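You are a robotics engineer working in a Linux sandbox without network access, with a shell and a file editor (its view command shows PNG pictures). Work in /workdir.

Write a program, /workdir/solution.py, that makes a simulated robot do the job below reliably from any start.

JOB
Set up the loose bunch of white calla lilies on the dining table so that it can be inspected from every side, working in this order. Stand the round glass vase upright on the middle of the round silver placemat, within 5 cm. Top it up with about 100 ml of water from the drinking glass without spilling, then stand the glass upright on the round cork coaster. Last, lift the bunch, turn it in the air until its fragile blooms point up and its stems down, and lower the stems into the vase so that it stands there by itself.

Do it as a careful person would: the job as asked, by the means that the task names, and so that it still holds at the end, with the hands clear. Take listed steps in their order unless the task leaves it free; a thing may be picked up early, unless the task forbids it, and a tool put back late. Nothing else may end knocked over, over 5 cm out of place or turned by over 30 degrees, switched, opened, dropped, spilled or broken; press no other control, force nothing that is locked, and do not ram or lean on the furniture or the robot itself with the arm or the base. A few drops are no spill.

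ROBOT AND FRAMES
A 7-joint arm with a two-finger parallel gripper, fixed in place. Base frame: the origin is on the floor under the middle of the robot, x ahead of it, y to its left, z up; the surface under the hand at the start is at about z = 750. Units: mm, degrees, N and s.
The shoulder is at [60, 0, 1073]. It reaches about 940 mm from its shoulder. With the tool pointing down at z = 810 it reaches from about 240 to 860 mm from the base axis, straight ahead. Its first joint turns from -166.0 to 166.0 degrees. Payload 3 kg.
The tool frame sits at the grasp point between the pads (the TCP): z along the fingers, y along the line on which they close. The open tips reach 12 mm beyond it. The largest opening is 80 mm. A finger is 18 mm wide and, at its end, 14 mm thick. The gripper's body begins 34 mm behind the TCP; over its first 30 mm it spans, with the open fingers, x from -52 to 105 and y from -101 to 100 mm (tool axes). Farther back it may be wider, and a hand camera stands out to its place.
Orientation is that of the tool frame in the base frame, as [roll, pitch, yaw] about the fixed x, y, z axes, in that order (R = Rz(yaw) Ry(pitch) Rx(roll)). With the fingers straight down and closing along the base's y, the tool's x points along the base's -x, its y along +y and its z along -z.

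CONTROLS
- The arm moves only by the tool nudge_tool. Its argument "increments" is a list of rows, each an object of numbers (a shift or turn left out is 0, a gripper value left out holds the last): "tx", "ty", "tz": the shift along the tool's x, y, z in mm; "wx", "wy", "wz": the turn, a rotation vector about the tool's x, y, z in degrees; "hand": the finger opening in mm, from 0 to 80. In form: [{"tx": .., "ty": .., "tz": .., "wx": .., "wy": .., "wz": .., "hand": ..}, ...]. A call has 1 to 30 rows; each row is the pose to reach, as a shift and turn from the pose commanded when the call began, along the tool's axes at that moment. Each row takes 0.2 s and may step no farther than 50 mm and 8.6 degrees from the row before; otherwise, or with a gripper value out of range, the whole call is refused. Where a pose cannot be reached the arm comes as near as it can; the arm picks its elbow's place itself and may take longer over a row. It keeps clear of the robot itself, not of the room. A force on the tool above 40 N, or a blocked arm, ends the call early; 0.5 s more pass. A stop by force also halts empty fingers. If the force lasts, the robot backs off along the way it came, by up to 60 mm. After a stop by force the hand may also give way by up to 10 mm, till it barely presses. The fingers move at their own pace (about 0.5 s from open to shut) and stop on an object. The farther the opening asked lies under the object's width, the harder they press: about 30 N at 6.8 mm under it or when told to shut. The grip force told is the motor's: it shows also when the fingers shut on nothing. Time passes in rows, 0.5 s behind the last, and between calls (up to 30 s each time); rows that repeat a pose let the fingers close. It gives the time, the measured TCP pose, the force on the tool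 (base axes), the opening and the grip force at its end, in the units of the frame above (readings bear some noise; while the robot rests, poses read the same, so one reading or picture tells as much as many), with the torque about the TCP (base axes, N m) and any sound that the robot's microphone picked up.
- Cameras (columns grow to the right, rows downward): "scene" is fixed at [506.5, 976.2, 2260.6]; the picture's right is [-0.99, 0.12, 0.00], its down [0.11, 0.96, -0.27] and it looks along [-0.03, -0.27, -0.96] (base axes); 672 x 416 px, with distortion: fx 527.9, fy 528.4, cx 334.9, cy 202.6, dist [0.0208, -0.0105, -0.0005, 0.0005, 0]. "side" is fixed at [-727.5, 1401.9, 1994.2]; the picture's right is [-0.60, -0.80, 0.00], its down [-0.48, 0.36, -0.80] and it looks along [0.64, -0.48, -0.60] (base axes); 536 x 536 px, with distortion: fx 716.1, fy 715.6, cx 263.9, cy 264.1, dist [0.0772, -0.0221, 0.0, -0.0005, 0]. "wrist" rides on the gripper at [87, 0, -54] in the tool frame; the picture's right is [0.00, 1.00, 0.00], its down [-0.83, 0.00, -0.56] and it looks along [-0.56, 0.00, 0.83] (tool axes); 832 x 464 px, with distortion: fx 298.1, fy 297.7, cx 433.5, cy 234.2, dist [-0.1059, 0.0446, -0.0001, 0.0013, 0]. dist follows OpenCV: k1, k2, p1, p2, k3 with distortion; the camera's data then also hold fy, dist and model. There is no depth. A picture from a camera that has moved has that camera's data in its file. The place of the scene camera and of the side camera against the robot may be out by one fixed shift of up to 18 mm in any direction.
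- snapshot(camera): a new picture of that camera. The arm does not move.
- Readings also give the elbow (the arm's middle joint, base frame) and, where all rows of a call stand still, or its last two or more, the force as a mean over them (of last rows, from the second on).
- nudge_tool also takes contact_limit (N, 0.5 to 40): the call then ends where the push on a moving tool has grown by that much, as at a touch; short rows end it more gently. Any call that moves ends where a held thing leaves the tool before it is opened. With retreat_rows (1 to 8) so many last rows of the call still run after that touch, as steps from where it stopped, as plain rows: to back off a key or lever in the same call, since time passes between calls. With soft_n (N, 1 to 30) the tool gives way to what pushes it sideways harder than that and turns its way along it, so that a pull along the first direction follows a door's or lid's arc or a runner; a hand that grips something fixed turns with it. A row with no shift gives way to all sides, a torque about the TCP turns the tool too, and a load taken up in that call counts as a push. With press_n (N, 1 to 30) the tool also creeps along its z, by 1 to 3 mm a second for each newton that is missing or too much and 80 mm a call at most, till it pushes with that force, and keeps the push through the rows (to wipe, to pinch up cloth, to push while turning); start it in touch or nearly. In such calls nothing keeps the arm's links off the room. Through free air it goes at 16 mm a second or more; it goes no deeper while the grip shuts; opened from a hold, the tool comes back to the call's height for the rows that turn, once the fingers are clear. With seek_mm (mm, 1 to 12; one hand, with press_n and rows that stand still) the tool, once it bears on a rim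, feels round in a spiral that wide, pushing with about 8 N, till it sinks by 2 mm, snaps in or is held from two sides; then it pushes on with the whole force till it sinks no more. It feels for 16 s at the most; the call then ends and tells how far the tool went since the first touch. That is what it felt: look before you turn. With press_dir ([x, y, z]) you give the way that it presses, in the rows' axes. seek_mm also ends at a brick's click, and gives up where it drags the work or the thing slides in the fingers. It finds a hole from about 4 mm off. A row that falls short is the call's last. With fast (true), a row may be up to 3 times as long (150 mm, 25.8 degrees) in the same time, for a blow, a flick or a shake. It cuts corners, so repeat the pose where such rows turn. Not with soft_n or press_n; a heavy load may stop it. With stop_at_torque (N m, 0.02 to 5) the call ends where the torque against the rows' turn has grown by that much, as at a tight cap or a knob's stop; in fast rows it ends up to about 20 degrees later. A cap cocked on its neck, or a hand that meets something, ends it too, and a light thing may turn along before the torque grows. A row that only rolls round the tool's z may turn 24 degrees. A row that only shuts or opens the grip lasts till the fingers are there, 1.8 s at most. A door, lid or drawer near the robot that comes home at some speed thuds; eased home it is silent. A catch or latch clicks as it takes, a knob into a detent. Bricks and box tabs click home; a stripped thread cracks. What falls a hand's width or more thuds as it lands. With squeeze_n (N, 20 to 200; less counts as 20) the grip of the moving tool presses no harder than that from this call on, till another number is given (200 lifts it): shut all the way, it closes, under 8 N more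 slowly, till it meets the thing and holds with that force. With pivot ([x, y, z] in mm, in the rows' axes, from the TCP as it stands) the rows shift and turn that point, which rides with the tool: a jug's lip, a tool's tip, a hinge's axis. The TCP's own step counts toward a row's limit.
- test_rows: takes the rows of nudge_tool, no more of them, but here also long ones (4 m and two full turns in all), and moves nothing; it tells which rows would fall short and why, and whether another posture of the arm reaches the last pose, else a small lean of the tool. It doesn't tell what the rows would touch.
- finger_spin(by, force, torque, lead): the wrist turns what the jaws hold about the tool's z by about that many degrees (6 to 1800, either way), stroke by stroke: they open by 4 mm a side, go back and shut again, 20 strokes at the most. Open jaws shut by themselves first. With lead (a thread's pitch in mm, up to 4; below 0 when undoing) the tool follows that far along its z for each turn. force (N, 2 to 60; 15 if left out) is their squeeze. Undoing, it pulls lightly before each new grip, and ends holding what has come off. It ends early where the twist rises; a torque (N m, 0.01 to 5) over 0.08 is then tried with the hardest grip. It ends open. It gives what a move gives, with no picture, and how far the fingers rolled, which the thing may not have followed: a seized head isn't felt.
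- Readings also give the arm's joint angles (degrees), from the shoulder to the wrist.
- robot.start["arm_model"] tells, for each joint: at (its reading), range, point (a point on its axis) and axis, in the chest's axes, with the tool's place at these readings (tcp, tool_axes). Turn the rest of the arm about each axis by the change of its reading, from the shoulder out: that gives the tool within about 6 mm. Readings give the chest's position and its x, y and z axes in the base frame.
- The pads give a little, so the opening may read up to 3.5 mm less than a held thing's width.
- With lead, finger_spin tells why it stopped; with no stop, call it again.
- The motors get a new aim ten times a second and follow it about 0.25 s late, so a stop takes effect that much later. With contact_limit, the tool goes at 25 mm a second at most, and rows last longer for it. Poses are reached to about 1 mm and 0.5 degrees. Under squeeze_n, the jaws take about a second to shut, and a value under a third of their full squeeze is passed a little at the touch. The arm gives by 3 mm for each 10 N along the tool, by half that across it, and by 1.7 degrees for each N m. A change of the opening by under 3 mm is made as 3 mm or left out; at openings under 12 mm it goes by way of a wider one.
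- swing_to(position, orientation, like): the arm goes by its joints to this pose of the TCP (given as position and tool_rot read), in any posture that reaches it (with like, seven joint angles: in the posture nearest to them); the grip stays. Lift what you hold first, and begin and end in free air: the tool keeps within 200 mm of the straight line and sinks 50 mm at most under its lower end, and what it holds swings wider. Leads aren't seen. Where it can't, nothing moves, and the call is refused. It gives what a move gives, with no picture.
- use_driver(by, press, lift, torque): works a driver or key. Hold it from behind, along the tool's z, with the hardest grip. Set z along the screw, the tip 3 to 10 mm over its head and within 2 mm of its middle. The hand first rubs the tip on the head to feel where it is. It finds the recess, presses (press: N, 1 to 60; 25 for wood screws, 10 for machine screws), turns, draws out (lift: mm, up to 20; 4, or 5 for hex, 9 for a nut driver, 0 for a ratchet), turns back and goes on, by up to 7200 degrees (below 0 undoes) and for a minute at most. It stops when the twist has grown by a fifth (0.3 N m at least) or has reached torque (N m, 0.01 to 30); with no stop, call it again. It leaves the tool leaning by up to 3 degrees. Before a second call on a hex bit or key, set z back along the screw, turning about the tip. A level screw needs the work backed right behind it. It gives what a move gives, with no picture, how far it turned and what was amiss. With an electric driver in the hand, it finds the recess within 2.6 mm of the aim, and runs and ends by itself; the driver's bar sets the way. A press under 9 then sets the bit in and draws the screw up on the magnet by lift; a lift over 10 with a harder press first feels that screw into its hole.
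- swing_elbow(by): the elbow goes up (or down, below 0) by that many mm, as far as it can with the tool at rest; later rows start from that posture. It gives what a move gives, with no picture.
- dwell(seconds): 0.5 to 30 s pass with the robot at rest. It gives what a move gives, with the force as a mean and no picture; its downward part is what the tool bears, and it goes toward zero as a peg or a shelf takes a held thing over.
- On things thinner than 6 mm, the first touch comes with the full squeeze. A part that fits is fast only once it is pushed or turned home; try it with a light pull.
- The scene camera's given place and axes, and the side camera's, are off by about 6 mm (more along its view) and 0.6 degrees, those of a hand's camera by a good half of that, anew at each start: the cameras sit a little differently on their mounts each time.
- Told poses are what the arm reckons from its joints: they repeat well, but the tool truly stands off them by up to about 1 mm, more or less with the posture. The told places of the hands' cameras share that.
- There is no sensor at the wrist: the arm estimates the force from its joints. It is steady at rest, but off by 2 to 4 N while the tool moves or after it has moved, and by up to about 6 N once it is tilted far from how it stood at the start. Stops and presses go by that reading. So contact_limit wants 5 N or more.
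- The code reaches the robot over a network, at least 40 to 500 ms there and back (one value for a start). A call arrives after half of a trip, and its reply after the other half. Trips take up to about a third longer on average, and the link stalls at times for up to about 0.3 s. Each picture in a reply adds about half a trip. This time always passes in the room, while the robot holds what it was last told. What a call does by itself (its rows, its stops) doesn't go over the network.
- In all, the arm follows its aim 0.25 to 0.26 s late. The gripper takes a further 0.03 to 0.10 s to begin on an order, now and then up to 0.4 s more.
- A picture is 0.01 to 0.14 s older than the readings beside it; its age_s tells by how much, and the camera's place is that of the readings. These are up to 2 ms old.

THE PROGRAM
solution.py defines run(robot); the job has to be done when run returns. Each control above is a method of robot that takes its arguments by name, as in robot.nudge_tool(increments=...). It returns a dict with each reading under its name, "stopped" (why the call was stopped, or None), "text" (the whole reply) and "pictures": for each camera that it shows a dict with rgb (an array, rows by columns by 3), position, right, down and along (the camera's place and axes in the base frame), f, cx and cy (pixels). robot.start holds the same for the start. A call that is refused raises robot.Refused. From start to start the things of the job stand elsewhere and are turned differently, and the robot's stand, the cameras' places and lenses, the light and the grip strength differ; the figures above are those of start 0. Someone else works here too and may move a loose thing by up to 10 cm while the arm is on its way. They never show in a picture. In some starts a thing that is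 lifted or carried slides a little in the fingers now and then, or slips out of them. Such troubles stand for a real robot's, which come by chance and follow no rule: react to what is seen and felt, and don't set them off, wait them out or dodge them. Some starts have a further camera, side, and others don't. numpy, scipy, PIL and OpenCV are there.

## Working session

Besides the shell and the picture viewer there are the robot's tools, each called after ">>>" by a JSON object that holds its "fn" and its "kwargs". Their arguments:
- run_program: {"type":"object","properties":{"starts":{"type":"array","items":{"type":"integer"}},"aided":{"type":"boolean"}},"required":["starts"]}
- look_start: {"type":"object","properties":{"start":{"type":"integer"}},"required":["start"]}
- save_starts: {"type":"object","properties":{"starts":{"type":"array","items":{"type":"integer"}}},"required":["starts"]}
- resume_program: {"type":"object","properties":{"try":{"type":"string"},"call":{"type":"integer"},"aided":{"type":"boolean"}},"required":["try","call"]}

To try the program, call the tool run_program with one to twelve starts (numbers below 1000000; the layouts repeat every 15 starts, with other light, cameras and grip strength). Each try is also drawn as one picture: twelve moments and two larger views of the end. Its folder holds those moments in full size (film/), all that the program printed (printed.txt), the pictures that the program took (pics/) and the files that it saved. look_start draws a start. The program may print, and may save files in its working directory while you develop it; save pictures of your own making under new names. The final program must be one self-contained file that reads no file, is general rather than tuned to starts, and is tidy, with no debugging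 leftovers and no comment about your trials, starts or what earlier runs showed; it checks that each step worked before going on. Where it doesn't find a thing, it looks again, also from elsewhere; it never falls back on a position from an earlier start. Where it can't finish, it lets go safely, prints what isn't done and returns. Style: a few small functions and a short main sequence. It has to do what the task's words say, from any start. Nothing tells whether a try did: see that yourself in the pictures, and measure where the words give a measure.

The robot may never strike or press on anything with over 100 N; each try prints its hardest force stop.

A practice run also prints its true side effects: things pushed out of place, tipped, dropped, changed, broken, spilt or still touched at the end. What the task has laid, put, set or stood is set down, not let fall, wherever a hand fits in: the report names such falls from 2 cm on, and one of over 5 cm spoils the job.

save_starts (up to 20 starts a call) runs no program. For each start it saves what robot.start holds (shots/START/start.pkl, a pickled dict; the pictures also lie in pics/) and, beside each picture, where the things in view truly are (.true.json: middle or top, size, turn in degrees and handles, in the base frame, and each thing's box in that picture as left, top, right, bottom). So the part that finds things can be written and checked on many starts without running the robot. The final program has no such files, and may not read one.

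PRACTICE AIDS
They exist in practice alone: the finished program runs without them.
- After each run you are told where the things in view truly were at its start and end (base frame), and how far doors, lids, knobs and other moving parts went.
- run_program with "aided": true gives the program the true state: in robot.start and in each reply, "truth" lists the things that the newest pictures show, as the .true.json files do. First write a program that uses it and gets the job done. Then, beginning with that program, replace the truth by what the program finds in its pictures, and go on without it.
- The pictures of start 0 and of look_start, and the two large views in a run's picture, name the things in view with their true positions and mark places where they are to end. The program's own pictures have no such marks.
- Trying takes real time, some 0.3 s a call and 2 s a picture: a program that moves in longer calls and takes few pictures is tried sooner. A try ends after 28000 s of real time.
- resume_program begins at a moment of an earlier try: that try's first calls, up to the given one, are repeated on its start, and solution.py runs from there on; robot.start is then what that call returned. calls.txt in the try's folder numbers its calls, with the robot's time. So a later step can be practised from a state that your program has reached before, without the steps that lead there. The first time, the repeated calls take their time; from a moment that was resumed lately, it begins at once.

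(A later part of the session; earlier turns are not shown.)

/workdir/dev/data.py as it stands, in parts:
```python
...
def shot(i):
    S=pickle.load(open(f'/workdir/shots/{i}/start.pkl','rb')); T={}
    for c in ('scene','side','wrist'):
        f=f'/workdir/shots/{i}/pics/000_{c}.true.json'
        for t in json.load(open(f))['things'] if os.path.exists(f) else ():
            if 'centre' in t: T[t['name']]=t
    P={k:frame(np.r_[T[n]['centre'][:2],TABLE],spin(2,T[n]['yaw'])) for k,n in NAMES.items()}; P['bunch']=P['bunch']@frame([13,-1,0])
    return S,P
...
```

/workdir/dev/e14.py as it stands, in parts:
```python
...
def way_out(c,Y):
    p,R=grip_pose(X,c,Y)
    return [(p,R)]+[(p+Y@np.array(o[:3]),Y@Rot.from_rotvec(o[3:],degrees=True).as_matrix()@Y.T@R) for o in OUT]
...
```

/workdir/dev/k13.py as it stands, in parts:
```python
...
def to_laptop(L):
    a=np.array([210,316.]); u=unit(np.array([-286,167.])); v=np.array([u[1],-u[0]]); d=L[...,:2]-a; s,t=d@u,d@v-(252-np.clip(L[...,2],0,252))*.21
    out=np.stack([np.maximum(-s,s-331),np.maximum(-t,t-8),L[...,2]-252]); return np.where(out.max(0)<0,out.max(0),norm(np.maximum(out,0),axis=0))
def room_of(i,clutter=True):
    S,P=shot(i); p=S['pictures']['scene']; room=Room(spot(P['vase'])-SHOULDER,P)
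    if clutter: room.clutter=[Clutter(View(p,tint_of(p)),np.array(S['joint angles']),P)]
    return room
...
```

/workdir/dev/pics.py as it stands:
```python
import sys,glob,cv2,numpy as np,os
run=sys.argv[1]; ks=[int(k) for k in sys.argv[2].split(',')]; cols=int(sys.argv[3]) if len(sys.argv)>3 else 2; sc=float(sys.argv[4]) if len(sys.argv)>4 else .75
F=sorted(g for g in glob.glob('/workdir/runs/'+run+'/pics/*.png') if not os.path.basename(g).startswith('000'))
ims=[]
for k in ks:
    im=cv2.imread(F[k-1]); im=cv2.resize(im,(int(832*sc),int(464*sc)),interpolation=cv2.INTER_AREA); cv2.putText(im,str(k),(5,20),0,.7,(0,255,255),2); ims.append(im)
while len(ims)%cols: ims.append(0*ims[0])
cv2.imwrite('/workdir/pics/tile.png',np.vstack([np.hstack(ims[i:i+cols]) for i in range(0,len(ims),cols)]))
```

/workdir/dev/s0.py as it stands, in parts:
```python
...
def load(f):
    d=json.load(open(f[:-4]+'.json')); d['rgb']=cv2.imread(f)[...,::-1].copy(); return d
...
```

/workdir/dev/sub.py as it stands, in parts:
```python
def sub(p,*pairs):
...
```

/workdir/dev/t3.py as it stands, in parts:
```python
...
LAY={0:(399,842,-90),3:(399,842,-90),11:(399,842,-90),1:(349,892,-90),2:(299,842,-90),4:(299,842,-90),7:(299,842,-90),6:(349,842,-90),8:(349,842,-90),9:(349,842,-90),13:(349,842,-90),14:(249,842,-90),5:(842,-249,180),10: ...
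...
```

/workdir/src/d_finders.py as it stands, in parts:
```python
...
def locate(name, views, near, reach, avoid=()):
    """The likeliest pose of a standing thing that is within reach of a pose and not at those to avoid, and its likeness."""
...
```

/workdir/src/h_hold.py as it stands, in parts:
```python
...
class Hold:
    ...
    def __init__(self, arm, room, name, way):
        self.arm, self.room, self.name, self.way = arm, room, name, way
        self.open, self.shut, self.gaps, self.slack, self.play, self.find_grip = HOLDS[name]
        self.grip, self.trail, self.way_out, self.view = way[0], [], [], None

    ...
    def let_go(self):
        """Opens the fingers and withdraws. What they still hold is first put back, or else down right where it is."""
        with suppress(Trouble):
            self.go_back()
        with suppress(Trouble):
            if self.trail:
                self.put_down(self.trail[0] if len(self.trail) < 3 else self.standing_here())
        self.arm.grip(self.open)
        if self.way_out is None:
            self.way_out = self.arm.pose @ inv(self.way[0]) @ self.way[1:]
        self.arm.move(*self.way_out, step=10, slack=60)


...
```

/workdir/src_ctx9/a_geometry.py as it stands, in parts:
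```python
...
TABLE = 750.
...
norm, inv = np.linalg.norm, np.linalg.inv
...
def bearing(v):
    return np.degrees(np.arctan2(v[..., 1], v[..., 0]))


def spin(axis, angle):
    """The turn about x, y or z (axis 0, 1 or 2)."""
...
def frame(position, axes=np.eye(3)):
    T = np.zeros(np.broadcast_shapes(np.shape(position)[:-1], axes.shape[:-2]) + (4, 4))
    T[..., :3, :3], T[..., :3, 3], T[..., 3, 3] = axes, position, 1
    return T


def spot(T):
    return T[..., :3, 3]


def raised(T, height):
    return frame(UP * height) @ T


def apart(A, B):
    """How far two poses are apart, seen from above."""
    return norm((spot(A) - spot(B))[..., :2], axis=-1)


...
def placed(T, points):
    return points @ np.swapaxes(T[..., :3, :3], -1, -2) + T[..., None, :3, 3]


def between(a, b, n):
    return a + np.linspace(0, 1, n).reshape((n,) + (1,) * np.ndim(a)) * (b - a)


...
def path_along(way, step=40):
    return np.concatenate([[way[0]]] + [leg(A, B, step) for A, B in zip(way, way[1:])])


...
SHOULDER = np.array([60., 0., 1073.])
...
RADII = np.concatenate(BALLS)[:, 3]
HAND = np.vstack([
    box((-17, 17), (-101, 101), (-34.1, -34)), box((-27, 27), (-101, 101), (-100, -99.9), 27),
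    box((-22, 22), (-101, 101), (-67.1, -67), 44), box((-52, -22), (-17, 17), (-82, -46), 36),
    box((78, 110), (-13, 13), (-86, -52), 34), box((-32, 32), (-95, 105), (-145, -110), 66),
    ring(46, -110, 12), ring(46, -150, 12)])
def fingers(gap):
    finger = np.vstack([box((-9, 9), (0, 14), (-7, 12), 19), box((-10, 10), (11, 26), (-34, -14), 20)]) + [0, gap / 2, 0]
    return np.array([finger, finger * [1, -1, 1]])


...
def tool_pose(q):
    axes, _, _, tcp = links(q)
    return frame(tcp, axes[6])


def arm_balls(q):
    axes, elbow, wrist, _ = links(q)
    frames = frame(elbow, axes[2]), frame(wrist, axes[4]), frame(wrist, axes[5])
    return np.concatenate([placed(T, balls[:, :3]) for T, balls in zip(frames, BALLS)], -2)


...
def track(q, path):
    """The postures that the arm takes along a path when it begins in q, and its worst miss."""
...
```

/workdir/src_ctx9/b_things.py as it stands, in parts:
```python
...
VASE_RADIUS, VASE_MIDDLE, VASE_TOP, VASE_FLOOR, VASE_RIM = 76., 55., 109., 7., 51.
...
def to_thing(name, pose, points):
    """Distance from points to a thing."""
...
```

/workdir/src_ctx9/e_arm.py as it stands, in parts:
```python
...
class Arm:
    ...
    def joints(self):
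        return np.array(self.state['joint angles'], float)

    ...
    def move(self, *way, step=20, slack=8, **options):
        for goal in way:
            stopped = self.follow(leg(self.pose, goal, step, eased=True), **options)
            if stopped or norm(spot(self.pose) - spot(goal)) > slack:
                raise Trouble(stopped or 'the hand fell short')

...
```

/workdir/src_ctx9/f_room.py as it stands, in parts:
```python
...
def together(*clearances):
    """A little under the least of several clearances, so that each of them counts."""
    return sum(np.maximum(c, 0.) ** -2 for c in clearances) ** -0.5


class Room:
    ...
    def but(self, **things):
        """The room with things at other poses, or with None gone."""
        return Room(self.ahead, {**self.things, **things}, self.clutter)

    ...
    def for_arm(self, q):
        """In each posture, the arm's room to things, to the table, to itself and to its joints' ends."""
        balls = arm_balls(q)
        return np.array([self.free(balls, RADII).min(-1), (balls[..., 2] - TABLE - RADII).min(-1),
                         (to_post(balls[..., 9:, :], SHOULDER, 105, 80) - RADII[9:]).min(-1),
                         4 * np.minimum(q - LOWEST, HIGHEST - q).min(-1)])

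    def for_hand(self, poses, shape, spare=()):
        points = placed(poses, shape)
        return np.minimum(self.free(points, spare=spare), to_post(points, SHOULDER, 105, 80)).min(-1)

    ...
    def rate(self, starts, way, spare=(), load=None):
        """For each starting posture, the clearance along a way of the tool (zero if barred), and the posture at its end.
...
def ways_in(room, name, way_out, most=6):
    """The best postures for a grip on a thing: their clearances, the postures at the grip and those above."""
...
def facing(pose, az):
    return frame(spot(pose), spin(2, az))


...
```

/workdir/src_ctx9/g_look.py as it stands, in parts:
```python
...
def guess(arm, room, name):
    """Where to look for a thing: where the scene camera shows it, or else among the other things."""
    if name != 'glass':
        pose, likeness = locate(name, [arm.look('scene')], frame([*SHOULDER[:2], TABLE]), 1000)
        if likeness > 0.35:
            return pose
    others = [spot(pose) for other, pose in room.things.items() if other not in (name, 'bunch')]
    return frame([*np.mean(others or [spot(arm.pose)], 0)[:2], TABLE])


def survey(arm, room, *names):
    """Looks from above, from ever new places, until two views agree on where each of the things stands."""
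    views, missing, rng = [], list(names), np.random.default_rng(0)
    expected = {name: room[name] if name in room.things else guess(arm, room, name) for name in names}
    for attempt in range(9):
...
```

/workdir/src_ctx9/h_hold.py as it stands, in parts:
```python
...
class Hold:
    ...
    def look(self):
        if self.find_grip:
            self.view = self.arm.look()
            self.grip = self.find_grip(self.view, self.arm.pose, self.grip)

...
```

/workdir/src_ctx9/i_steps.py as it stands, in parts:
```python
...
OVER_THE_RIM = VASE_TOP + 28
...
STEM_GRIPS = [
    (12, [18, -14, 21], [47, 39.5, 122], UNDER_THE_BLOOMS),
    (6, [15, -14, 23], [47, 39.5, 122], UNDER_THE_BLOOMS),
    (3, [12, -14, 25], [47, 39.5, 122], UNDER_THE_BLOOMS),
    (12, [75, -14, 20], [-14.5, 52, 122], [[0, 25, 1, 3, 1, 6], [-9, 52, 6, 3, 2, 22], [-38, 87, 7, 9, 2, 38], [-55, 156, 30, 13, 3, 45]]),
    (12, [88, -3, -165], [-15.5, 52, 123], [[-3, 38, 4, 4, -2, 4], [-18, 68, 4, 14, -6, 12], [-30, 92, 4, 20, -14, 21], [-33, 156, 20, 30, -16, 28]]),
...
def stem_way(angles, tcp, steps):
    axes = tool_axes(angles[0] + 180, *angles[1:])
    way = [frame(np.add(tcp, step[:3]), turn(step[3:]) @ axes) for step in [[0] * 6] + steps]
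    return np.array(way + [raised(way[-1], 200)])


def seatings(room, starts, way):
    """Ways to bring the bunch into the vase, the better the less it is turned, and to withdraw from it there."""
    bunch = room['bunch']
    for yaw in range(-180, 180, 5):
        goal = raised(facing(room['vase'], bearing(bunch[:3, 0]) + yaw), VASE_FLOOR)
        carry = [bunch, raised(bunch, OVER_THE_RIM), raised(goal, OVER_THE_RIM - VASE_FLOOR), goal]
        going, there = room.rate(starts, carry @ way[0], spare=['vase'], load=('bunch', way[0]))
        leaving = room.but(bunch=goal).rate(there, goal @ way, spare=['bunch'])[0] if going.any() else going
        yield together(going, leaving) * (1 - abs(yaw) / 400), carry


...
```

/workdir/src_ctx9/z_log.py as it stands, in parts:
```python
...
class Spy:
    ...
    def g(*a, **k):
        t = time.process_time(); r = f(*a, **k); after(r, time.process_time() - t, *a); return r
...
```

```bash
cd /workdir; export OMP_NUM_THREADS=1 OPENBLAS_NUM_THREADS=1; cat > dev/lid.py <<'EOF'
exec(open('/workdir/dev/t3.py').read().rsplit("if __name__",1)[0])
exec(open('/workdir/dev/k13.py').read().split('def room_of')[0].split('\n',1)[1])
for f in sorted(sum([glob.glob('/workdir/runs/'+p) for p in sys.argv[1].split()],[])):
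    r=os.path.basename(f); x,y,yaw=LAY[int(r.split('start')[1])%15]; B=frame([x,y,TABLE],spin(2,yaw))@frame([13,-1,0]); g=lambda P:to_laptop((P-spot(B))@B[:3,:3])
    L=pickle.load(open(f+'/log.pkl','rb')); Q=np.array([e['q'] for e in L],float); rows=[]
    for k in range(1,len(L)):
        q=Q[k][None] if np.abs(Q[k]-Q[k-1]).max()>25 else between(Q[k-1],Q[k],5)
        d=(g(arm_balls(q))-RADII); rows.append((d.min(),d.min(0).argmin(),g(placed(tool_pose(q),HAND)).min(),k+1))
    a=min(rows); h=min(rows,key=lambda r:r[2]); print(r,'arm %.0f ball %d pic %d'%(a[0],a[1],a[3]),L[a[3]-1]['tag'],'| hand %.0f pic %d'%(h[2],h[3]),L[h[3]-1]['tag'])
EOF
python3 dev/lid.py '054_* 045_*'; python3 dev/pics.py 054_start66 77,78,79,86,89,91 3 0.55
```

```text
045_start45 arm 130 ball 19 pic 77 bunch | hand 50 pic 78 bunch
045_start46 arm 117 ball 19 pic 78 bunch | hand 38 pic 79 bunch
045_start47 arm 131 ball 19 pic 91 bunch | hand 54 pic 92 bunch
045_start48 arm 129 ball 19 pic 78 bunch | hand 52 pic 79 bunch
045_start49 arm 108 ball 15 pic 83 bunch | hand 89 pic 86 bunch
045_start50 arm 116 ball 15 pic 103 bunch | hand 46 pic 106 bunch
045_start51 arm 116 ball 19 pic 76 bunch | hand 40 pic 77 bunch
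045_start52 arm 47 ball 16 pic 142 bunch | hand 7 pic 141 bunch
045_start53 arm 126 ball 19 pic 78 bunch | hand 52 pic 79 bunch
045_start54 arm 114 ball 19 pic 78 bunch | hand 37 pic 79 bunch
045_start55 arm 114 ball 19 pic 78 bunch | hand 38 pic 79 bunch
045_start57 arm 60 ball 16 pic 74 bunch | hand 59 pic 74 bunch
054_start56 arm 126 ball 19 pic 70 bunch | hand 48 pic 71 bunch
054_start58 arm 116 ball 19 pic 87 bunch | hand 42 pic 88 bunch
054_start59 arm 114 ball 15 pic 75 bunch | hand 50 pic 78 bunch
054_start60 arm 130 ball 19 pic 79 bunch | hand 53 pic 80 bunch
054_start61 arm 125 ball 19 pic 75 bunch | hand 50 pic 76 bunch
054_start62 arm 119 ball 19 pic 73 bunch | hand 45 pic 74 bunch
054_start63 arm 128 ball 19 pic 89 bunch | hand 49 pic 90 bunch
054_start64 arm 119 ball 19 pic 104 bunch | hand 44 pic 104 bunch
054_start65 arm 106 ball 19 pic 68 bunch | hand 30 pic 69 bunch
054_start66 arm 117 ball 19 pic 87 bunch | hand 43 pic 88 bunch
054_start67 arm 130 ball 15 pic 82 bunch | hand 58 pic 86 bunch
054_start72 arm 59 ball 16 pic 104 bunch | hand 31 pic 107 bunch
```

View /workdir/pics/tile.png

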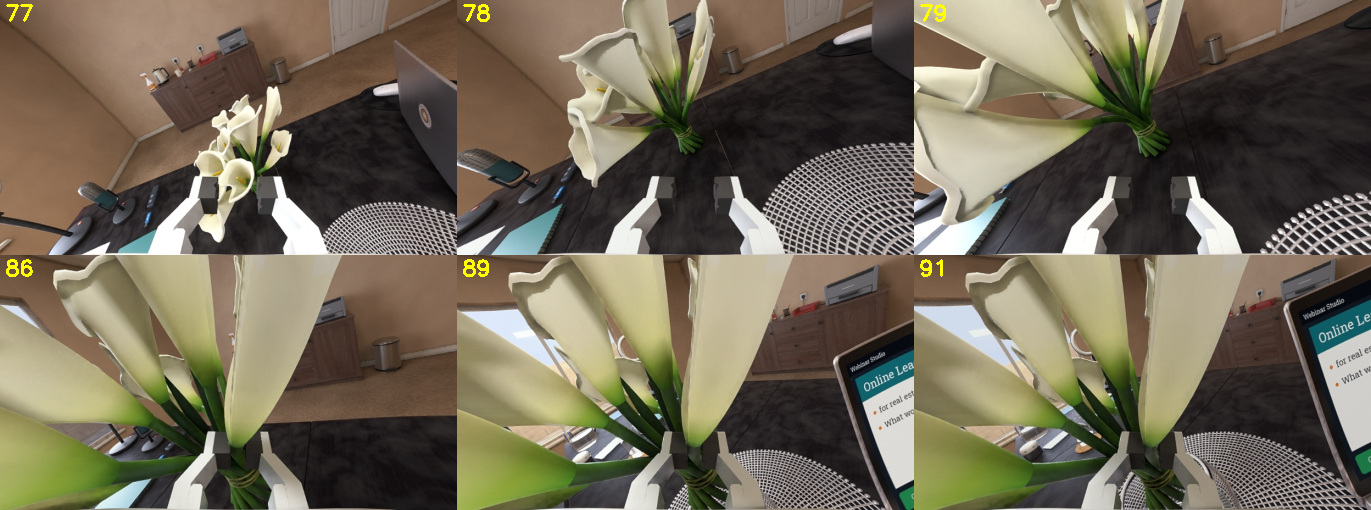

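```bash
cd /workdir; export OMP_NUM_THREADS=1 OPENBLAS_NUM_THREADS=1; cat > dev/w4.py <<'EOF'
exec(open('/workdir/dev/k13.py').read().split("if __name__")[0])
L=pickle.load(open('runs/054_start72/log.pkl','rb'))
room=room_of(72); room.things['vase']=frame([752,437,752.]); room.things['glass']=frame([829,-61,756.]); room.things['bunch']=frame([419,249,750.])
for pic,g in ((79,3),(89,4),(99,4)):
    q=np.array(L[pic-1]['q']); way=stem_way(*STEM_GRIPS[g][1:]); print(pic,q,L[pic-1]['gap'])
    bunch=room['bunch']; rows=[]
    for yaw in range(-180,180,5):
        goal = raised(facing(room['vase'], bearing(bunch[:3, 0]) + yaw), VASE_FLOOR)
        carry = [bunch, raised(bunch, OVER_THE_RIM), raised(goal, OVER_THE_RIM - VASE_FLOOR), goal]
        path=path_along(carry@way[0]); Q,miss=track(q,path); a=room.but(bunch=None).for_arm(Q).min(-1); own=(to_thing('bunch',np.eye(4),placed(way[0]@inv(path),arm_balls(Q)))-RADII).min()
        p2=path_along(goal@way); Q2,m2=track(Q[-1],p2); r2=room.but(bunch=goal); b=r2.for_arm(Q2).min(-1)
        if miss<10: rows.append((yaw,miss.round(1),a.round(),own.round(),'|',m2.round(1),b.round(),r2.for_hand(p2,np.vstack([HAND,*fingers(50)]),['bunch']).min().round()))
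    for r in rows: print('  ',*r)
EOF
python3 dev/w4.py
```

```text
79 [-92.7 -78.8 133.9  75.  -11.6 131.6 -31.7] 9.3
   65 0.0 [ 71.   8. 336.  41.] 44.0 | 0.0 [ -9.   8. 202.  41.] 7.0
   70 0.0 [ 71.  10. 336.  59.] 44.0 | 0.0 [-20.  21. 201.  59.] 7.0
   75 0.0 [ 71.  10. 328.  71.] 44.0 | 0.0 [-25.  22. 202.  71.] 7.0
   80 0.0 [ 71.  10. 315.  79.] 44.0 | 0.0 [-29.  22. 199.  44.] 7.0
   85 0.0 [ 71.  10. 303.  83.] 44.0 | 9.8 [-32.  22. 194.   0.] 7.0
   90 0.0 [ 71.  10. 292.  83.] 44.0 | 60.4 [-32.  22. 183.   0.] 7.0
   95 0.0 [ 71.  10. 282.  83.] 44.0 | 103.1 [-26.  22. 172.   0.] 7.0
   100 0.0 [ 71.  10. 273.  83.] 44.0 | 115.3 [ -4.  22. 166.   0.] 7.0
   105 0.0 [ 71.  10. 265.  83.] 44.0 | 94.5 [ 17.  22. 170.   0.] 7.0
   110 0.0 [ 71.  10. 257.  83.] 44.0 | 87.4 [ 39.  22. 168.   0.] 7.0
   115 0.0 [ 71.  10. 250.  83.] 44.0 | 78.6 [ 65.  22. 172.   0.] 7.0
   120 0.0 [ 71.  10. 245.  83.] 44.0 | 68.8 [ 71.  22. 182.   0.] 7.0
   125 0.0 [ 71.  10. 239.  81.] 44.0 | 58.2 [ 71.  22. 197.   0.] 7.0
   130 0.0 [ 71.  10. 234.  52.] 44.0 | 47.0 [ 71.  22. 214.   0.] 7.0
   135 0.0 [ 71.  10. 229.  27.] 44.0 | 35.7 [ 71.  22. 233.   0.] 7.0
   140 0.0 [ 71.  10. 226.   5.] 44.0 | 45.6 [ 71.  22. 254.   0.] 7.0
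89 [  47.9   54.6   12.7   87.6  -42.8  129.9 -181.4] 9.3
   80 3.4 [ 86.  62. 271.   0.] 15.0 | 0.0 [ 67.  71. 190.  38.] 6.0
   85 0.0 [ 86.  62. 261.   2.] 15.0 | 0.0 [ 67.  71. 198.  42.] 6.0
   90 0.0 [ 86.  62. 251.   7.] 15.0 | 3.0 [ 67.  71. 207.   0.] 6.0
   95 0.0 [ 86.  62. 241.  11.] 15.0 | 64.4 [ 67.  71. 206.   0.] 6.0
   100 0.0 [ 86.  62. 233.  14.] 15.0 | 158.3 [ 67.  71. 202.   0.] 6.0
   105 0.0 [ 86.  62. 226.  17.] 15.0 | 220.0 [ 67.  71. 198.   0.] 6.0
   110 0.0 [ 86.  62. 219.   6.] 15.0 | 256.9 [ 67.  71. 193.   0.] 6.0
99 [  47.6   55.1   12.7   86.2  -42.   130.4 -181.5] 9.3
   80 3.4 [ 86.  62. 271.   0.] 15.0 | 0.0 [ 67.  71. 190.  38.] 6.0
   85 0.0 [ 86.  62. 261.   2.] 15.0 | 0.0 [ 67.  71. 198.  42.] 6.0
   90 0.0 [ 86.  62. 251.   7.] 15.0 | 2.9 [ 67.  71. 207.   0.] 6.0
   95 0.0 [ 86.  62. 241.  11.] 15.0 | 64.3 [ 67.  71. 206.   0.] 6.0
   100 0.0 [ 86.  62. 233.  14.] 15.0 | 158.3 [ 67.  71. 202.   0.] 6.0
   105 0.0 [ 86.  62. 226.  17.] 15.0 | 220.0 [ 67.  71. 198.   0.] 6.0
   110 0.0 [ 86.  62. 219.   6.] 15.0 | 256.9 [ 67.  71. 193.   0.] 6.0
```

```bash
cd /workdir; export OMP_NUM_THREADS=1 OPENBLAS_NUM_THREADS=1; cat > dev/w5.py <<'EOF'
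exec(open('/workdir/dev/k13.py').read().split("if __name__")[0])
room=room_of(72); room.things['vase']=frame([752,437,752.]); room.things['glass']=frame([829,-61,756.]); room.things['bunch']=frame([420,248,750.])
for g,(at_blooms,*grip) in enumerate(STEM_GRIPS):
    way=stem_way(*grip); t=time.time(); coming,at_grip,above=ways_in(room,'bunch',room['bunch']@way,most=12)
    if len(coming):
        S=np.array([c for c,_ in seatings(room,at_grip,way)])
        for k in range(len(coming)):
            ok=np.nonzero(S[:,k])[0]
            print(g,at_blooms,'coming %.1f'%coming[k],at_grip[k].round(),'seat %.1f'%S[:,k].max(),'yaws',(ok*5-180).tolist())
    print('   %.1fs'%(time.time()-t))
EOF
python3 dev/w5.py; for r in 043_start27 036_start27 036_start42 045_start57; do echo $r; grep 'travel\|best_of\|put_down' runs/$r/trace.txt | tail -4; done
```

```text
   0.0s
   0.0s
   0.0s
3 12 coming 12.2 [ 85.  76. -42.  76. -14. 131. -29.] seat 1.4 yaws [65]
3 12 coming 12.2 [-95. -76. 138.  76. -14. 131. -29.] seat 1.4 yaws [65]
3 12 coming 3.5 [ 70.  67. -20.  75. -25. 136. -14.] seat 0.0 yaws []
   0.8s
4 12 coming 32.8 [  71.   54.  -16.   90.  -31.  120. -194.] seat 0.0 yaws []
4 12 coming 27.4 [ -99.  -57.  153.   91.  -25.  116. -200.] seat 0.0 yaws []
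4 12 coming 27.2 [  54.   53.    4.   89.  -39.  127. -185.] seat 2.4 yaws [85]
4 12 coming 11.5 [  89.   62.  -38.   92.  -19.  113. -206.] seat 0.0 yaws []
4 12 coming 8.7 [-137.  -56. -161.   87.  -45.  132. -179.] seat 0.0 yaws []
4 12 coming 6.9 [  38.   57.   25.   87.  -48.  135. -176.] seat 0.0 yaws []
   0.7s
   0.0s
   0.0s
   0.0s
043_start27
glass put_down t 236.9 az 75 off [ 0.5  0.2 -0.8] [-3.9, -1.0, 4.2]
travel t 272.7 best 1.7 az -0 grip [-14.  52. 122.] [111.  42. -45.  90. -44. 114. -40.]
  best_of 2.0 cpu 1
bunch put_down t 326.7 az 74 off [-0.3 -0.   0.1] [1.5, 4.0, 0.6]
036_start27
bunch put_down t 308.8 az 3 off [0.  0.2 0.1] [2.3, 6.8, 3.0]
travel t 345.8 best 1.8 az -0 grip [-14.  52. 122.] [110.  43. -45.  89. -44. 115. -40.]
  best_of 2.4 cpu 1
bunch put_down t 398.2 az 79 off [0.1 0.4 3.6] [1.4, 6.0, 0.3]
036_start42
glass put_down t 318.4 az 75 off [ 0.2  0.5 -0.6] [-4.6, -2.2, 4.6]
travel t 360.2 best 4.2 az 0 grip [-16.  52. 123.] [  58.   27.   20.   90.  -54.  118. -185.]
  best_of 2.4 cpu 1
bunch put_down t 425.1 az 86 off [ 0.1  0.  -0.8] [-6.4, 1.2, 3.6]
045_start57
travel t 611.2 best 6.9 az 17 grip [-16.  52. 123.] [  72.   13.   10.  110.  -54.  104. -188.]
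travel t 649.5 best 6.9 az 17 grip [-16.  52. 123.] [  74.   13.    8.  110.  -54.  104. -188.]
travel t 683.7 best 7.0 az 17 grip [-16.  52. 123.] [  72.   13.   10.  110.  -54.  105. -188.]
travel t 723.2 best 6.4 az 18 grip [-16.  52. 123.] [  74.   12.    8.  110.  -54.  104. -188.]
```

```bash
cd /workdir; export OMP_NUM_THREADS=1 OPENBLAS_NUM_THREADS=1; cat > dev/w6.py <<'EOF'
exec(open('/workdir/dev/k13.py').read().split("if __name__")[0])
room=room_of(72); room.things['vase']=frame([752,437,752.]); room.things['glass']=frame([829,-61,756.]); room.things['bunch']=bunch=frame([420,248,750.])
for g,q,yaws in ((4,[54,53,4,89,-39,127,-185],(75,85,95,105)),(3,[-93,-78,134,75,-12,131,-31],(65,80,110,130))):
  way=stem_way(*STEM_GRIPS[g][1:]); q=track(np.array(q,float),[bunch@way[0]])[0][-1]
  for yaw in yaws:
    goal = raised(facing(room['vase'], yaw), VASE_FLOOR); r2=room.but(bunch=goal)
    carry = [bunch, raised(bunch, OVER_THE_RIM), raised(goal, OVER_THE_RIM - VASE_FLOOR), goal]
    pts=[*(carry@way[0]),*(goal@way[1:])]; p=q; print('grip',g,'yaw',yaw)
    for k,(A,B) in enumerate(zip(pts,pts[1:])):
        Q,m=track(p,path_along([A,B])); p=Q[-1]; print('    ',k,p.round(),'miss %.0f'%m,(r2 if k>2 else room.but(bunch=None)).for_arm(Q).min(-1).round())
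EOF
python3 dev/w6.py
```

```text
grip 4 yaw 75
     0 [  55.   38.    5.   94.  -43.  134. -193.] miss 0 [202.  62. 297.  65.]
     1 [  46.   40.    1.   92. -111.   73. -209.] miss 10 [156. 199. 282.   0.]
     2 [  46.   55.    0.   85. -113.   76. -201.] miss 0 [ 86.  71. 295.   0.]
     3 [  47.   49.    2.   95. -114.   74. -197.] miss 0 [ 67.  71. 297.  32.]
     4 [  44.   39.    4.  106. -118.   62. -190.] miss 0 [ 85.  91. 266.  48.]
     5 [  41.   34.    4.  114. -129.   54. -175.] miss 0 [101. 115. 245.  76.]
     6 [  40.   25.    7.  121. -133.   43. -171.] miss 0 [108. 125. 216. 125.]
     7 [  39.    4.    6.  121. -110.   29. -198.] miss 0 [144. 159. 191.  44.]
grip 4 yaw 85
     0 [  55.   38.    5.   94.  -43.  134. -193.] miss 0 [202.  62. 297.  65.]
     1 [  43.   36.    0.   99. -122.   65. -202.] miss 0 [156. 199. 260.   4.]
     2 [  44.   51.   -0.   93. -125.   71. -194.] miss 0 [ 86.  71. 278.  28.]
     3 [  44.   44.    1.  103. -126.   68. -190.] miss 0 [ 67.  71. 281.  60.]
     4 [  41.   36.    2.  112. -133.   56. -182.] miss 0 [ 85.  91. 254.  77.]
     5 [  38.   31.    3.  118. -147.   49. -167.] miss 0 [101. 115. 240.  68.]
     6 [  36.   22.    6.  126. -154.   38. -159.] miss 0 [108. 125. 213.  41.]
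     7 [  35.    1.    3.  123. -133.   16. -183.] miss 0 [144. 159. 199.  41.]
grip 4 yaw 95
     0 [  55.   38.    5.   94.  -43.  134. -193.] miss 0 [202.  62. 297.  65.]
     1 [  41.   32.   -1.  103. -135.   58. -194.] miss 0 [156. 199. 241.  11.]
     2 [  42.   48.   -1.   99. -138.   66. -187.] miss 0 [ 86.  71. 271.  60.]
     3 [  42.   41.   -0.  108. -141.   64. -182.] miss 0 [ 67.  71. 273.  90.]
     4 [  38.   33.    0.  115. -150.   51. -173.] miss 0 [ 85.  91. 253.  55.]
     5 [  34.   29.    3.  121. -164.   46. -156.] miss 12 [101. 115. 244.   0.]
     6 [  31.   19.    7.  129. -164.   36. -146.] miss 68 [108. 125. 210.   0.]
     7 [  22.    0.   15.  121. -164.    9. -147.] miss 68 [147. 160. 206.   0.]
grip 4 yaw 105
     0 [  55.   38.    5.   94.  -43.  134. -193.] miss 0 [202.  62. 297.  65.]
     1 [  38.   30.   -2.  106. -150.   53. -184.] miss 0 [156. 199. 225.  16.]
     2 [  39.   46.   -2.  102. -152.   63. -179.] miss 0 [ 86.  71. 272.  48.]
     3 [  39.   39.   -1.  111. -156.   61. -174.] miss 0 [ 67.  71. 274.  31.]
     4 [  35.   32.   -1.  117. -164.   49. -163.] miss 25 [ 85.  91. 258.   0.]
     5 [  32.   28.   -0.  122. -164.   45. -145.] miss 114 [101. 115. 241.   0.]
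     6 [  30.   19.    1.  131. -164.   40. -135.] miss 174 [116. 122. 205.   0.]
     7 [  23.   -0.   11.  125. -164.   14. -118.] miss 218 [159. 153. 195.   0.]
grip 3 yaw 65
     0 [-86. -63. 129.  87. -24. 132. -39.] miss 0 [118.  11. 335.  85.]
     1 [-101.  -73.  127.   65.  -57.   75.  -40.] miss 0 [118. 124. 335. 104.]
     2 [-109.  -89.  131.   49.  -53.   81.  -37.] miss 0 [ 71.   9. 357.  41.]
     3 [-101.  -81.  132.   66.  -56.   71.  -32.] miss 0 [ 71.   9. 344.  41.]
     4 [-89. -75. 126.  87. -70.  54. -15.] miss 0 [ 98.  33. 306.  72.]
     5 [-77. -71. 118. 105. -90.  37.   7.] miss 0 [ 86.  40. 264.  96.]
     6 [-66. -65. 115. 116. -99.  33.  14.] miss 0 [ 41.  68. 233. 112.]
     7 [ -54.  -47.   94.  119. -102.   25.   -5.] miss 0 [ -7. 108. 201. 138.]
grip 3 yaw 80
     0 [-86. -63. 129.  87. -24. 132. -39.] miss 0 [118.  11. 335.  85.]
     1 [-94. -65. 123.  85. -72.  58. -24.] miss 0 [118. 130. 315. 134.]
     2 [-99. -79. 129.  76. -68.  62. -19.] miss 0 [ 71.  22. 317.  80.]
     3 [-94. -75. 128.  86. -73.  55. -13.] miss 0 [ 71.  22. 308.  80.]
     4 [-84. -75. 120. 100. -92.  43.   9.] miss 0 [ 98.  35. 276.  98.]
     5 [ -74.  -74.  115.  113. -122.   37.   41.] miss 0 [ 75.  40. 250.  98.]
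     6 [ -62.  -67.  112.  126. -135.   38.   50.] miss 0 [ 26.  68. 214. 101.]
     7 [ -50.  -52.   88.  126. -152.   23.   46.] miss 0 [-28. 108. 197.  46.]
grip 3 yaw 110
     0 [-86. -63. 129.  87. -24. 132. -39.] miss 0 [118.  11. 335.  85.]
     1 [ -89.  -64.  114.  100. -118.   40.   23.] miss 0 [ 96. 133. 257. 138.]
     2 [ -95.  -75.  123.   94. -111.   47.   25.] miss 0 [ 71.  22. 281.  94.]
     3 [ -90.  -74.  121.  101. -121.   46.   35.] miss 0 [ 71.  22. 281.  94.]
     4 [ -85.  -77.  119.  112. -141.   57.   59.] miss 0 [ 98.  35. 262.  90.]
     5 [ -83.  -79.  116.  124. -160.   74.   78.] miss 0 [107.  40. 240.  15.]
     6 [ -75.  -80.  112.  140. -164.   86.   87.] miss 17 [ 77.  68. 192.   0.]
     7 [ -67.  -99.   86.  145. -164.   81.  119.] miss 87 [ 39. 107. 168.   0.]
grip 3 yaw 130
     0 [-86. -63. 129.  87. -24. 132. -39.] miss 0 [118.  11. 335.  85.]
     1 [ -93.  -62.  116.  104. -151.   51.   53.] miss 0 [ 85. 133. 234.  51.]
     2 [ -99.  -74.  125.   99. -141.   59.   50.] miss 0 [ 71.  22. 285.  51.]
     3 [ -95.  -73.  123.  106. -150.   63.   58.] miss 0 [ 71.  22. 285.  55.]
     4 [ -96.  -77.  120.  113. -162.   82.   72.] miss 0 [ 98.  35. 273.   8.]
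     5 [ -97.  -91.  112.  117. -164.  101.   90.] miss 21 [112.  40. 260.   0.]
     6 [ -95.  -99.  108.  128. -164.  116.  100.] miss 7 [131.  67. 224.   0.]
     7 [ -95.  -99.   85.  133. -164.  116.  119.] miss 47 [138. 109. 214.   0.]
```

```bash
cd /workdir; export OMP_NUM_THREADS=1 OPENBLAS_NUM_THREADS=1; cat > /tmp/e3.py <<'EOF'
exec(open('/workdir/dev/sub.py').read())
sub('g_look.py',
('''    if name != 'glass':
        pose, likeness = locate(name, [arm.look('scene')], frame([*SHOULDER[:2], TABLE]), 1000)
        if likeness > 0.35:
            return pose
    others = [spot(pose) for other, pose in room.things.items() if other not in (name, 'bunch')]
    return frame([*np.mean(others or [spot(arm.pose)], 0)[:2], TABLE])
''','''    others = [spot(pose) for other, pose in room.things.items() if other not in (name, 'bunch')]
    among = frame([*np.mean(others or [spot(arm.pose)], 0)[:2], TABLE])
    if name != 'glass':
        pose, likeness = locate(name, [arm.look('scene')], among, 700 if others else 1000)
        if likeness > 0.28:
            return pose
    return among
'''))
sub('h_hold.py',
('self.grip, self.trail, self.way_out, self.view = way[0], [], [], None','self.grip, self.trail, self.way_out, self.view = way[0], [], [arm.pose], None'),
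('''        self.arm.move(*self.way_out, step=10, slack=60)
''','''        self.arm.move(*self.way_out[:-1], step=10, slack=60)
        if self.room.rate(self.arm.joints[None], [self.arm.pose, self.way_out[-1]], spare=[self.name])[0].any():
            self.arm.move(self.way_out[-1], step=10, slack=60)
'''),
('''"""Opens the fingers and withdraws. What they still hold is first put back, or else down right where it is."""''',
 '''"""Opens the fingers, withdraws, and rises if there is room. What they hold is first put back, or else down where it is."""'''))
sub('i_steps.py',
('''        leaving = room.but(bunch=goal).rate(there, goal @ way, spare=['bunch'])[0] if going.any() else going
        yield together(going, leaving) * (1 - abs(yaw) / 400), carry
''','''        if going.any():
            rising, staying_low = (room.but(bunch=goal).rate(there, goal @ out, spare=['bunch'])[0] for out in (way, way[:-1]))
            going = together(going, np.maximum(rising, staying_low / 2))
        yield going * (1 - abs(yaw) / 400), carry
'''))
EOF
python3 /tmp/e3.py; python3 dev/w5.py; cat > /tmp/g9.py <<'EOF'
exec(open('/workdir/dev/data.py').read())
for i in range(15):
    S,P=shot(i); print(i,np.round(S['position']),[int(apart(frame(S['position']),p)) for p in P.values()], int(norm(np.mean([spot(P[k]) for k in ('mat','coaster','vase','glass')],0)-spot(P['bunch']))))
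EOF
python3 /tmp/g9.py
```

```text
   0.0s
   0.0s
   0.0s
3 12 coming 12.2 [ 85.  76. -42.  76. -14. 131. -29.] seat 2.3 yaws [65, 70, 75, 80, 85, 90, 95]
3 12 coming 12.2 [-95. -76. 138.  76. -14. 131. -29.] seat 2.3 yaws [65, 70, 75, 80, 85, 90, 95]
3 12 coming 3.5 [ 70.  67. -20.  75. -25. 136. -14.] seat 0.0 yaws []
   0.8s
4 12 coming 32.8 [  71.   54.  -16.   90.  -31.  120. -194.] seat 0.0 yaws []
4 12 coming 27.4 [ -99.  -57.  153.   91.  -25.  116. -200.] seat 0.0 yaws []
4 12 coming 27.2 [  54.   53.    4.   89.  -39.  127. -185.] seat 2.4 yaws [85]
4 12 coming 11.5 [  89.   62.  -38.   92.  -19.  113. -206.] seat 0.0 yaws []
4 12 coming 8.7 [-137.  -56. -161.   87.  -45.  132. -179.] seat 0.0 yaws []
4 12 coming 6.9 [  38.   57.   25.   87.  -48.  135. -176.] seat 0.0 yaws []
   0.8s
   0.0s
   0.0s
   0.0s
0 [ 432.  294. 1128.] [264, 314, 239, 256, 535] 427
1 [ 331.  426. 1153.] [258, 237, 142, 70, 452] 402
2 [ 137.  541. 1131.] [383, 255, 83, 146, 330] 411
3 [ 329.  223. 1154.] [387, 239, 277, 162, 609] 419
4 [  65.  379. 1098.] [462, 91, 188, 137, 506] 383
5 [ 276. -417. 1114.] [213, 466, 340, 275, 577] 414
6 [ 340.  445. 1092.] [229, 222, 96, 186, 383] 398
7 [ 151.  502. 1108.] [365, 123, 59, 192, 359] 392
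8 [  95.  372. 1168.] [484, 30, 208, 178, 522] 427
9 [-103.  474. 1152.] [669, 199, 363, 378, 573] 395
10 [ 387.  -39. 1175.] [437, 51, 165, 130, 489] 408
11 [  91.  517. 1196.] [526, 228, 220, 337, 437] 431
12 [ 380. -128. 1102.] [707, 453, 468, 572, 377] 416
13 [ 333.  244. 1130.] [334, 189, 266, 311, 585] 402
14 [ 353.  396. 1139.] [143, 330, 219, 203, 445] 409
```

```bash
cd /workdir; export OMP_NUM_THREADS=1 OPENBLAS_NUM_THREADS=1; (timeout 500 python3 dev/k13.py 0,1,2,5,6,14 > /tmp/o1.txt 2>&1 &); timeout 500 python3 dev/k13.py 12,27,42,57,72,87,102 > /tmp/o2.txt 2>&1; sleep 5; cat /tmp/o1.txt /tmp/o2.txt
```

```text
 0 vase 33.0 [147 140] | glass 14.4 az -165 pour -255/0 21.3 down -165 24.7 [208 162] | bunch 8.2 grip 17 seat 15 5.1 [124  55] 20 5s
 1 vase 21.2 [147 109] | glass 13.5 az 150 pour 120/0 20.7 down 150 23.7 [196 150] | bunch 8.5 grip 17 seat 20 5.4 [118  50] 20 4s
 2 vase 31.6 [147 140] | glass 14.4 az -59 pour 0/0 20.8 down -59 26.3 [198 159] | bunch 8.5 grip 17 seat 25 5.4 [112  43] 27 4s
 5 vase 23.3 [147 115] | glass 11.6 az 29 pour 29/0 19.6 down 75 16.7 [179 150] | bunch 8.5 grip 17 seat -340 5.5 [116  50] 20 4s
 6 vase 32.7 [147 140] | glass 13.6 az 150 pour 120/0 18.9 down 150 25.4 [196 150] | bunch 8.4 grip 17 seat 20 5.3 [118  50] 20 5s
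14 vase 15.5 [147 116] | glass 9.9 az 150 pour 150/0 14.5 down 150 15.9 [164  97] | bunch 8.1 grip 17 seat 20 5.1 [109  50] 20 5s
12 vase 8.0 [94 66] | glass 2.2 az 29 pour 90/0 4.8 down 75 3.2 [133 140] | bunch 4.0 grip 75 seat 90 2.1 [48 16] 24 13s
27 vase 8.0 [94 66] | glass 10.1 az 14 pour 90/0 12.6 down 14 21.6 [133 140] | bunch 4.5 grip 88 seat 85 2.3 [67 28] 20 8s
42 vase 7.0 [94 69] | glass 2.2 az 29 pour 90/0 5.0 down 75 3.3 [134 144] | bunch 4.1 grip 75 seat 95 2.1 [52 30] 31 13s
57 vase 7.0 [94 69] | glass 2.3 az 29 pour 90/0 6.5 down 75 3.3 [134 144] | bunch 3.7 grip 75 seat 95 1.9 [52 30] 31 13s
72 vase 8.1 [94 66] | glass 2.2 az 29 pour 90/0 4.8 down 75 3.3 [133 140] | bunch 4.9 grip 88 seat 85 2.5 [67 28] 20 13s
87 vase 6.9 [94 69] | glass 2.4 az 29 pour 90/0 7.4 down 75 3.4 [133 144] | bunch 3.6 grip 75 seat 95 1.9 [52 30] 31 12s
102 vase 8.0 [94 66] | glass 2.3 az 29 pour 90/0 6.1 down 75 3.2 [132 140] | bunch 4.5 grip 88 seat 85 2.3 [67 28] 20 13s
```

```bash
cd /workdir; sed -i 's|np.maximum(rising, staying_low / 2)|np.maximum(rising, 0.7 * staying_low)|' src/i_steps.py; sh build.sh src/z_log.py; python3 -c "import ast;ast.parse(open('solution.py').read())"
```

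```text
(no output)
```

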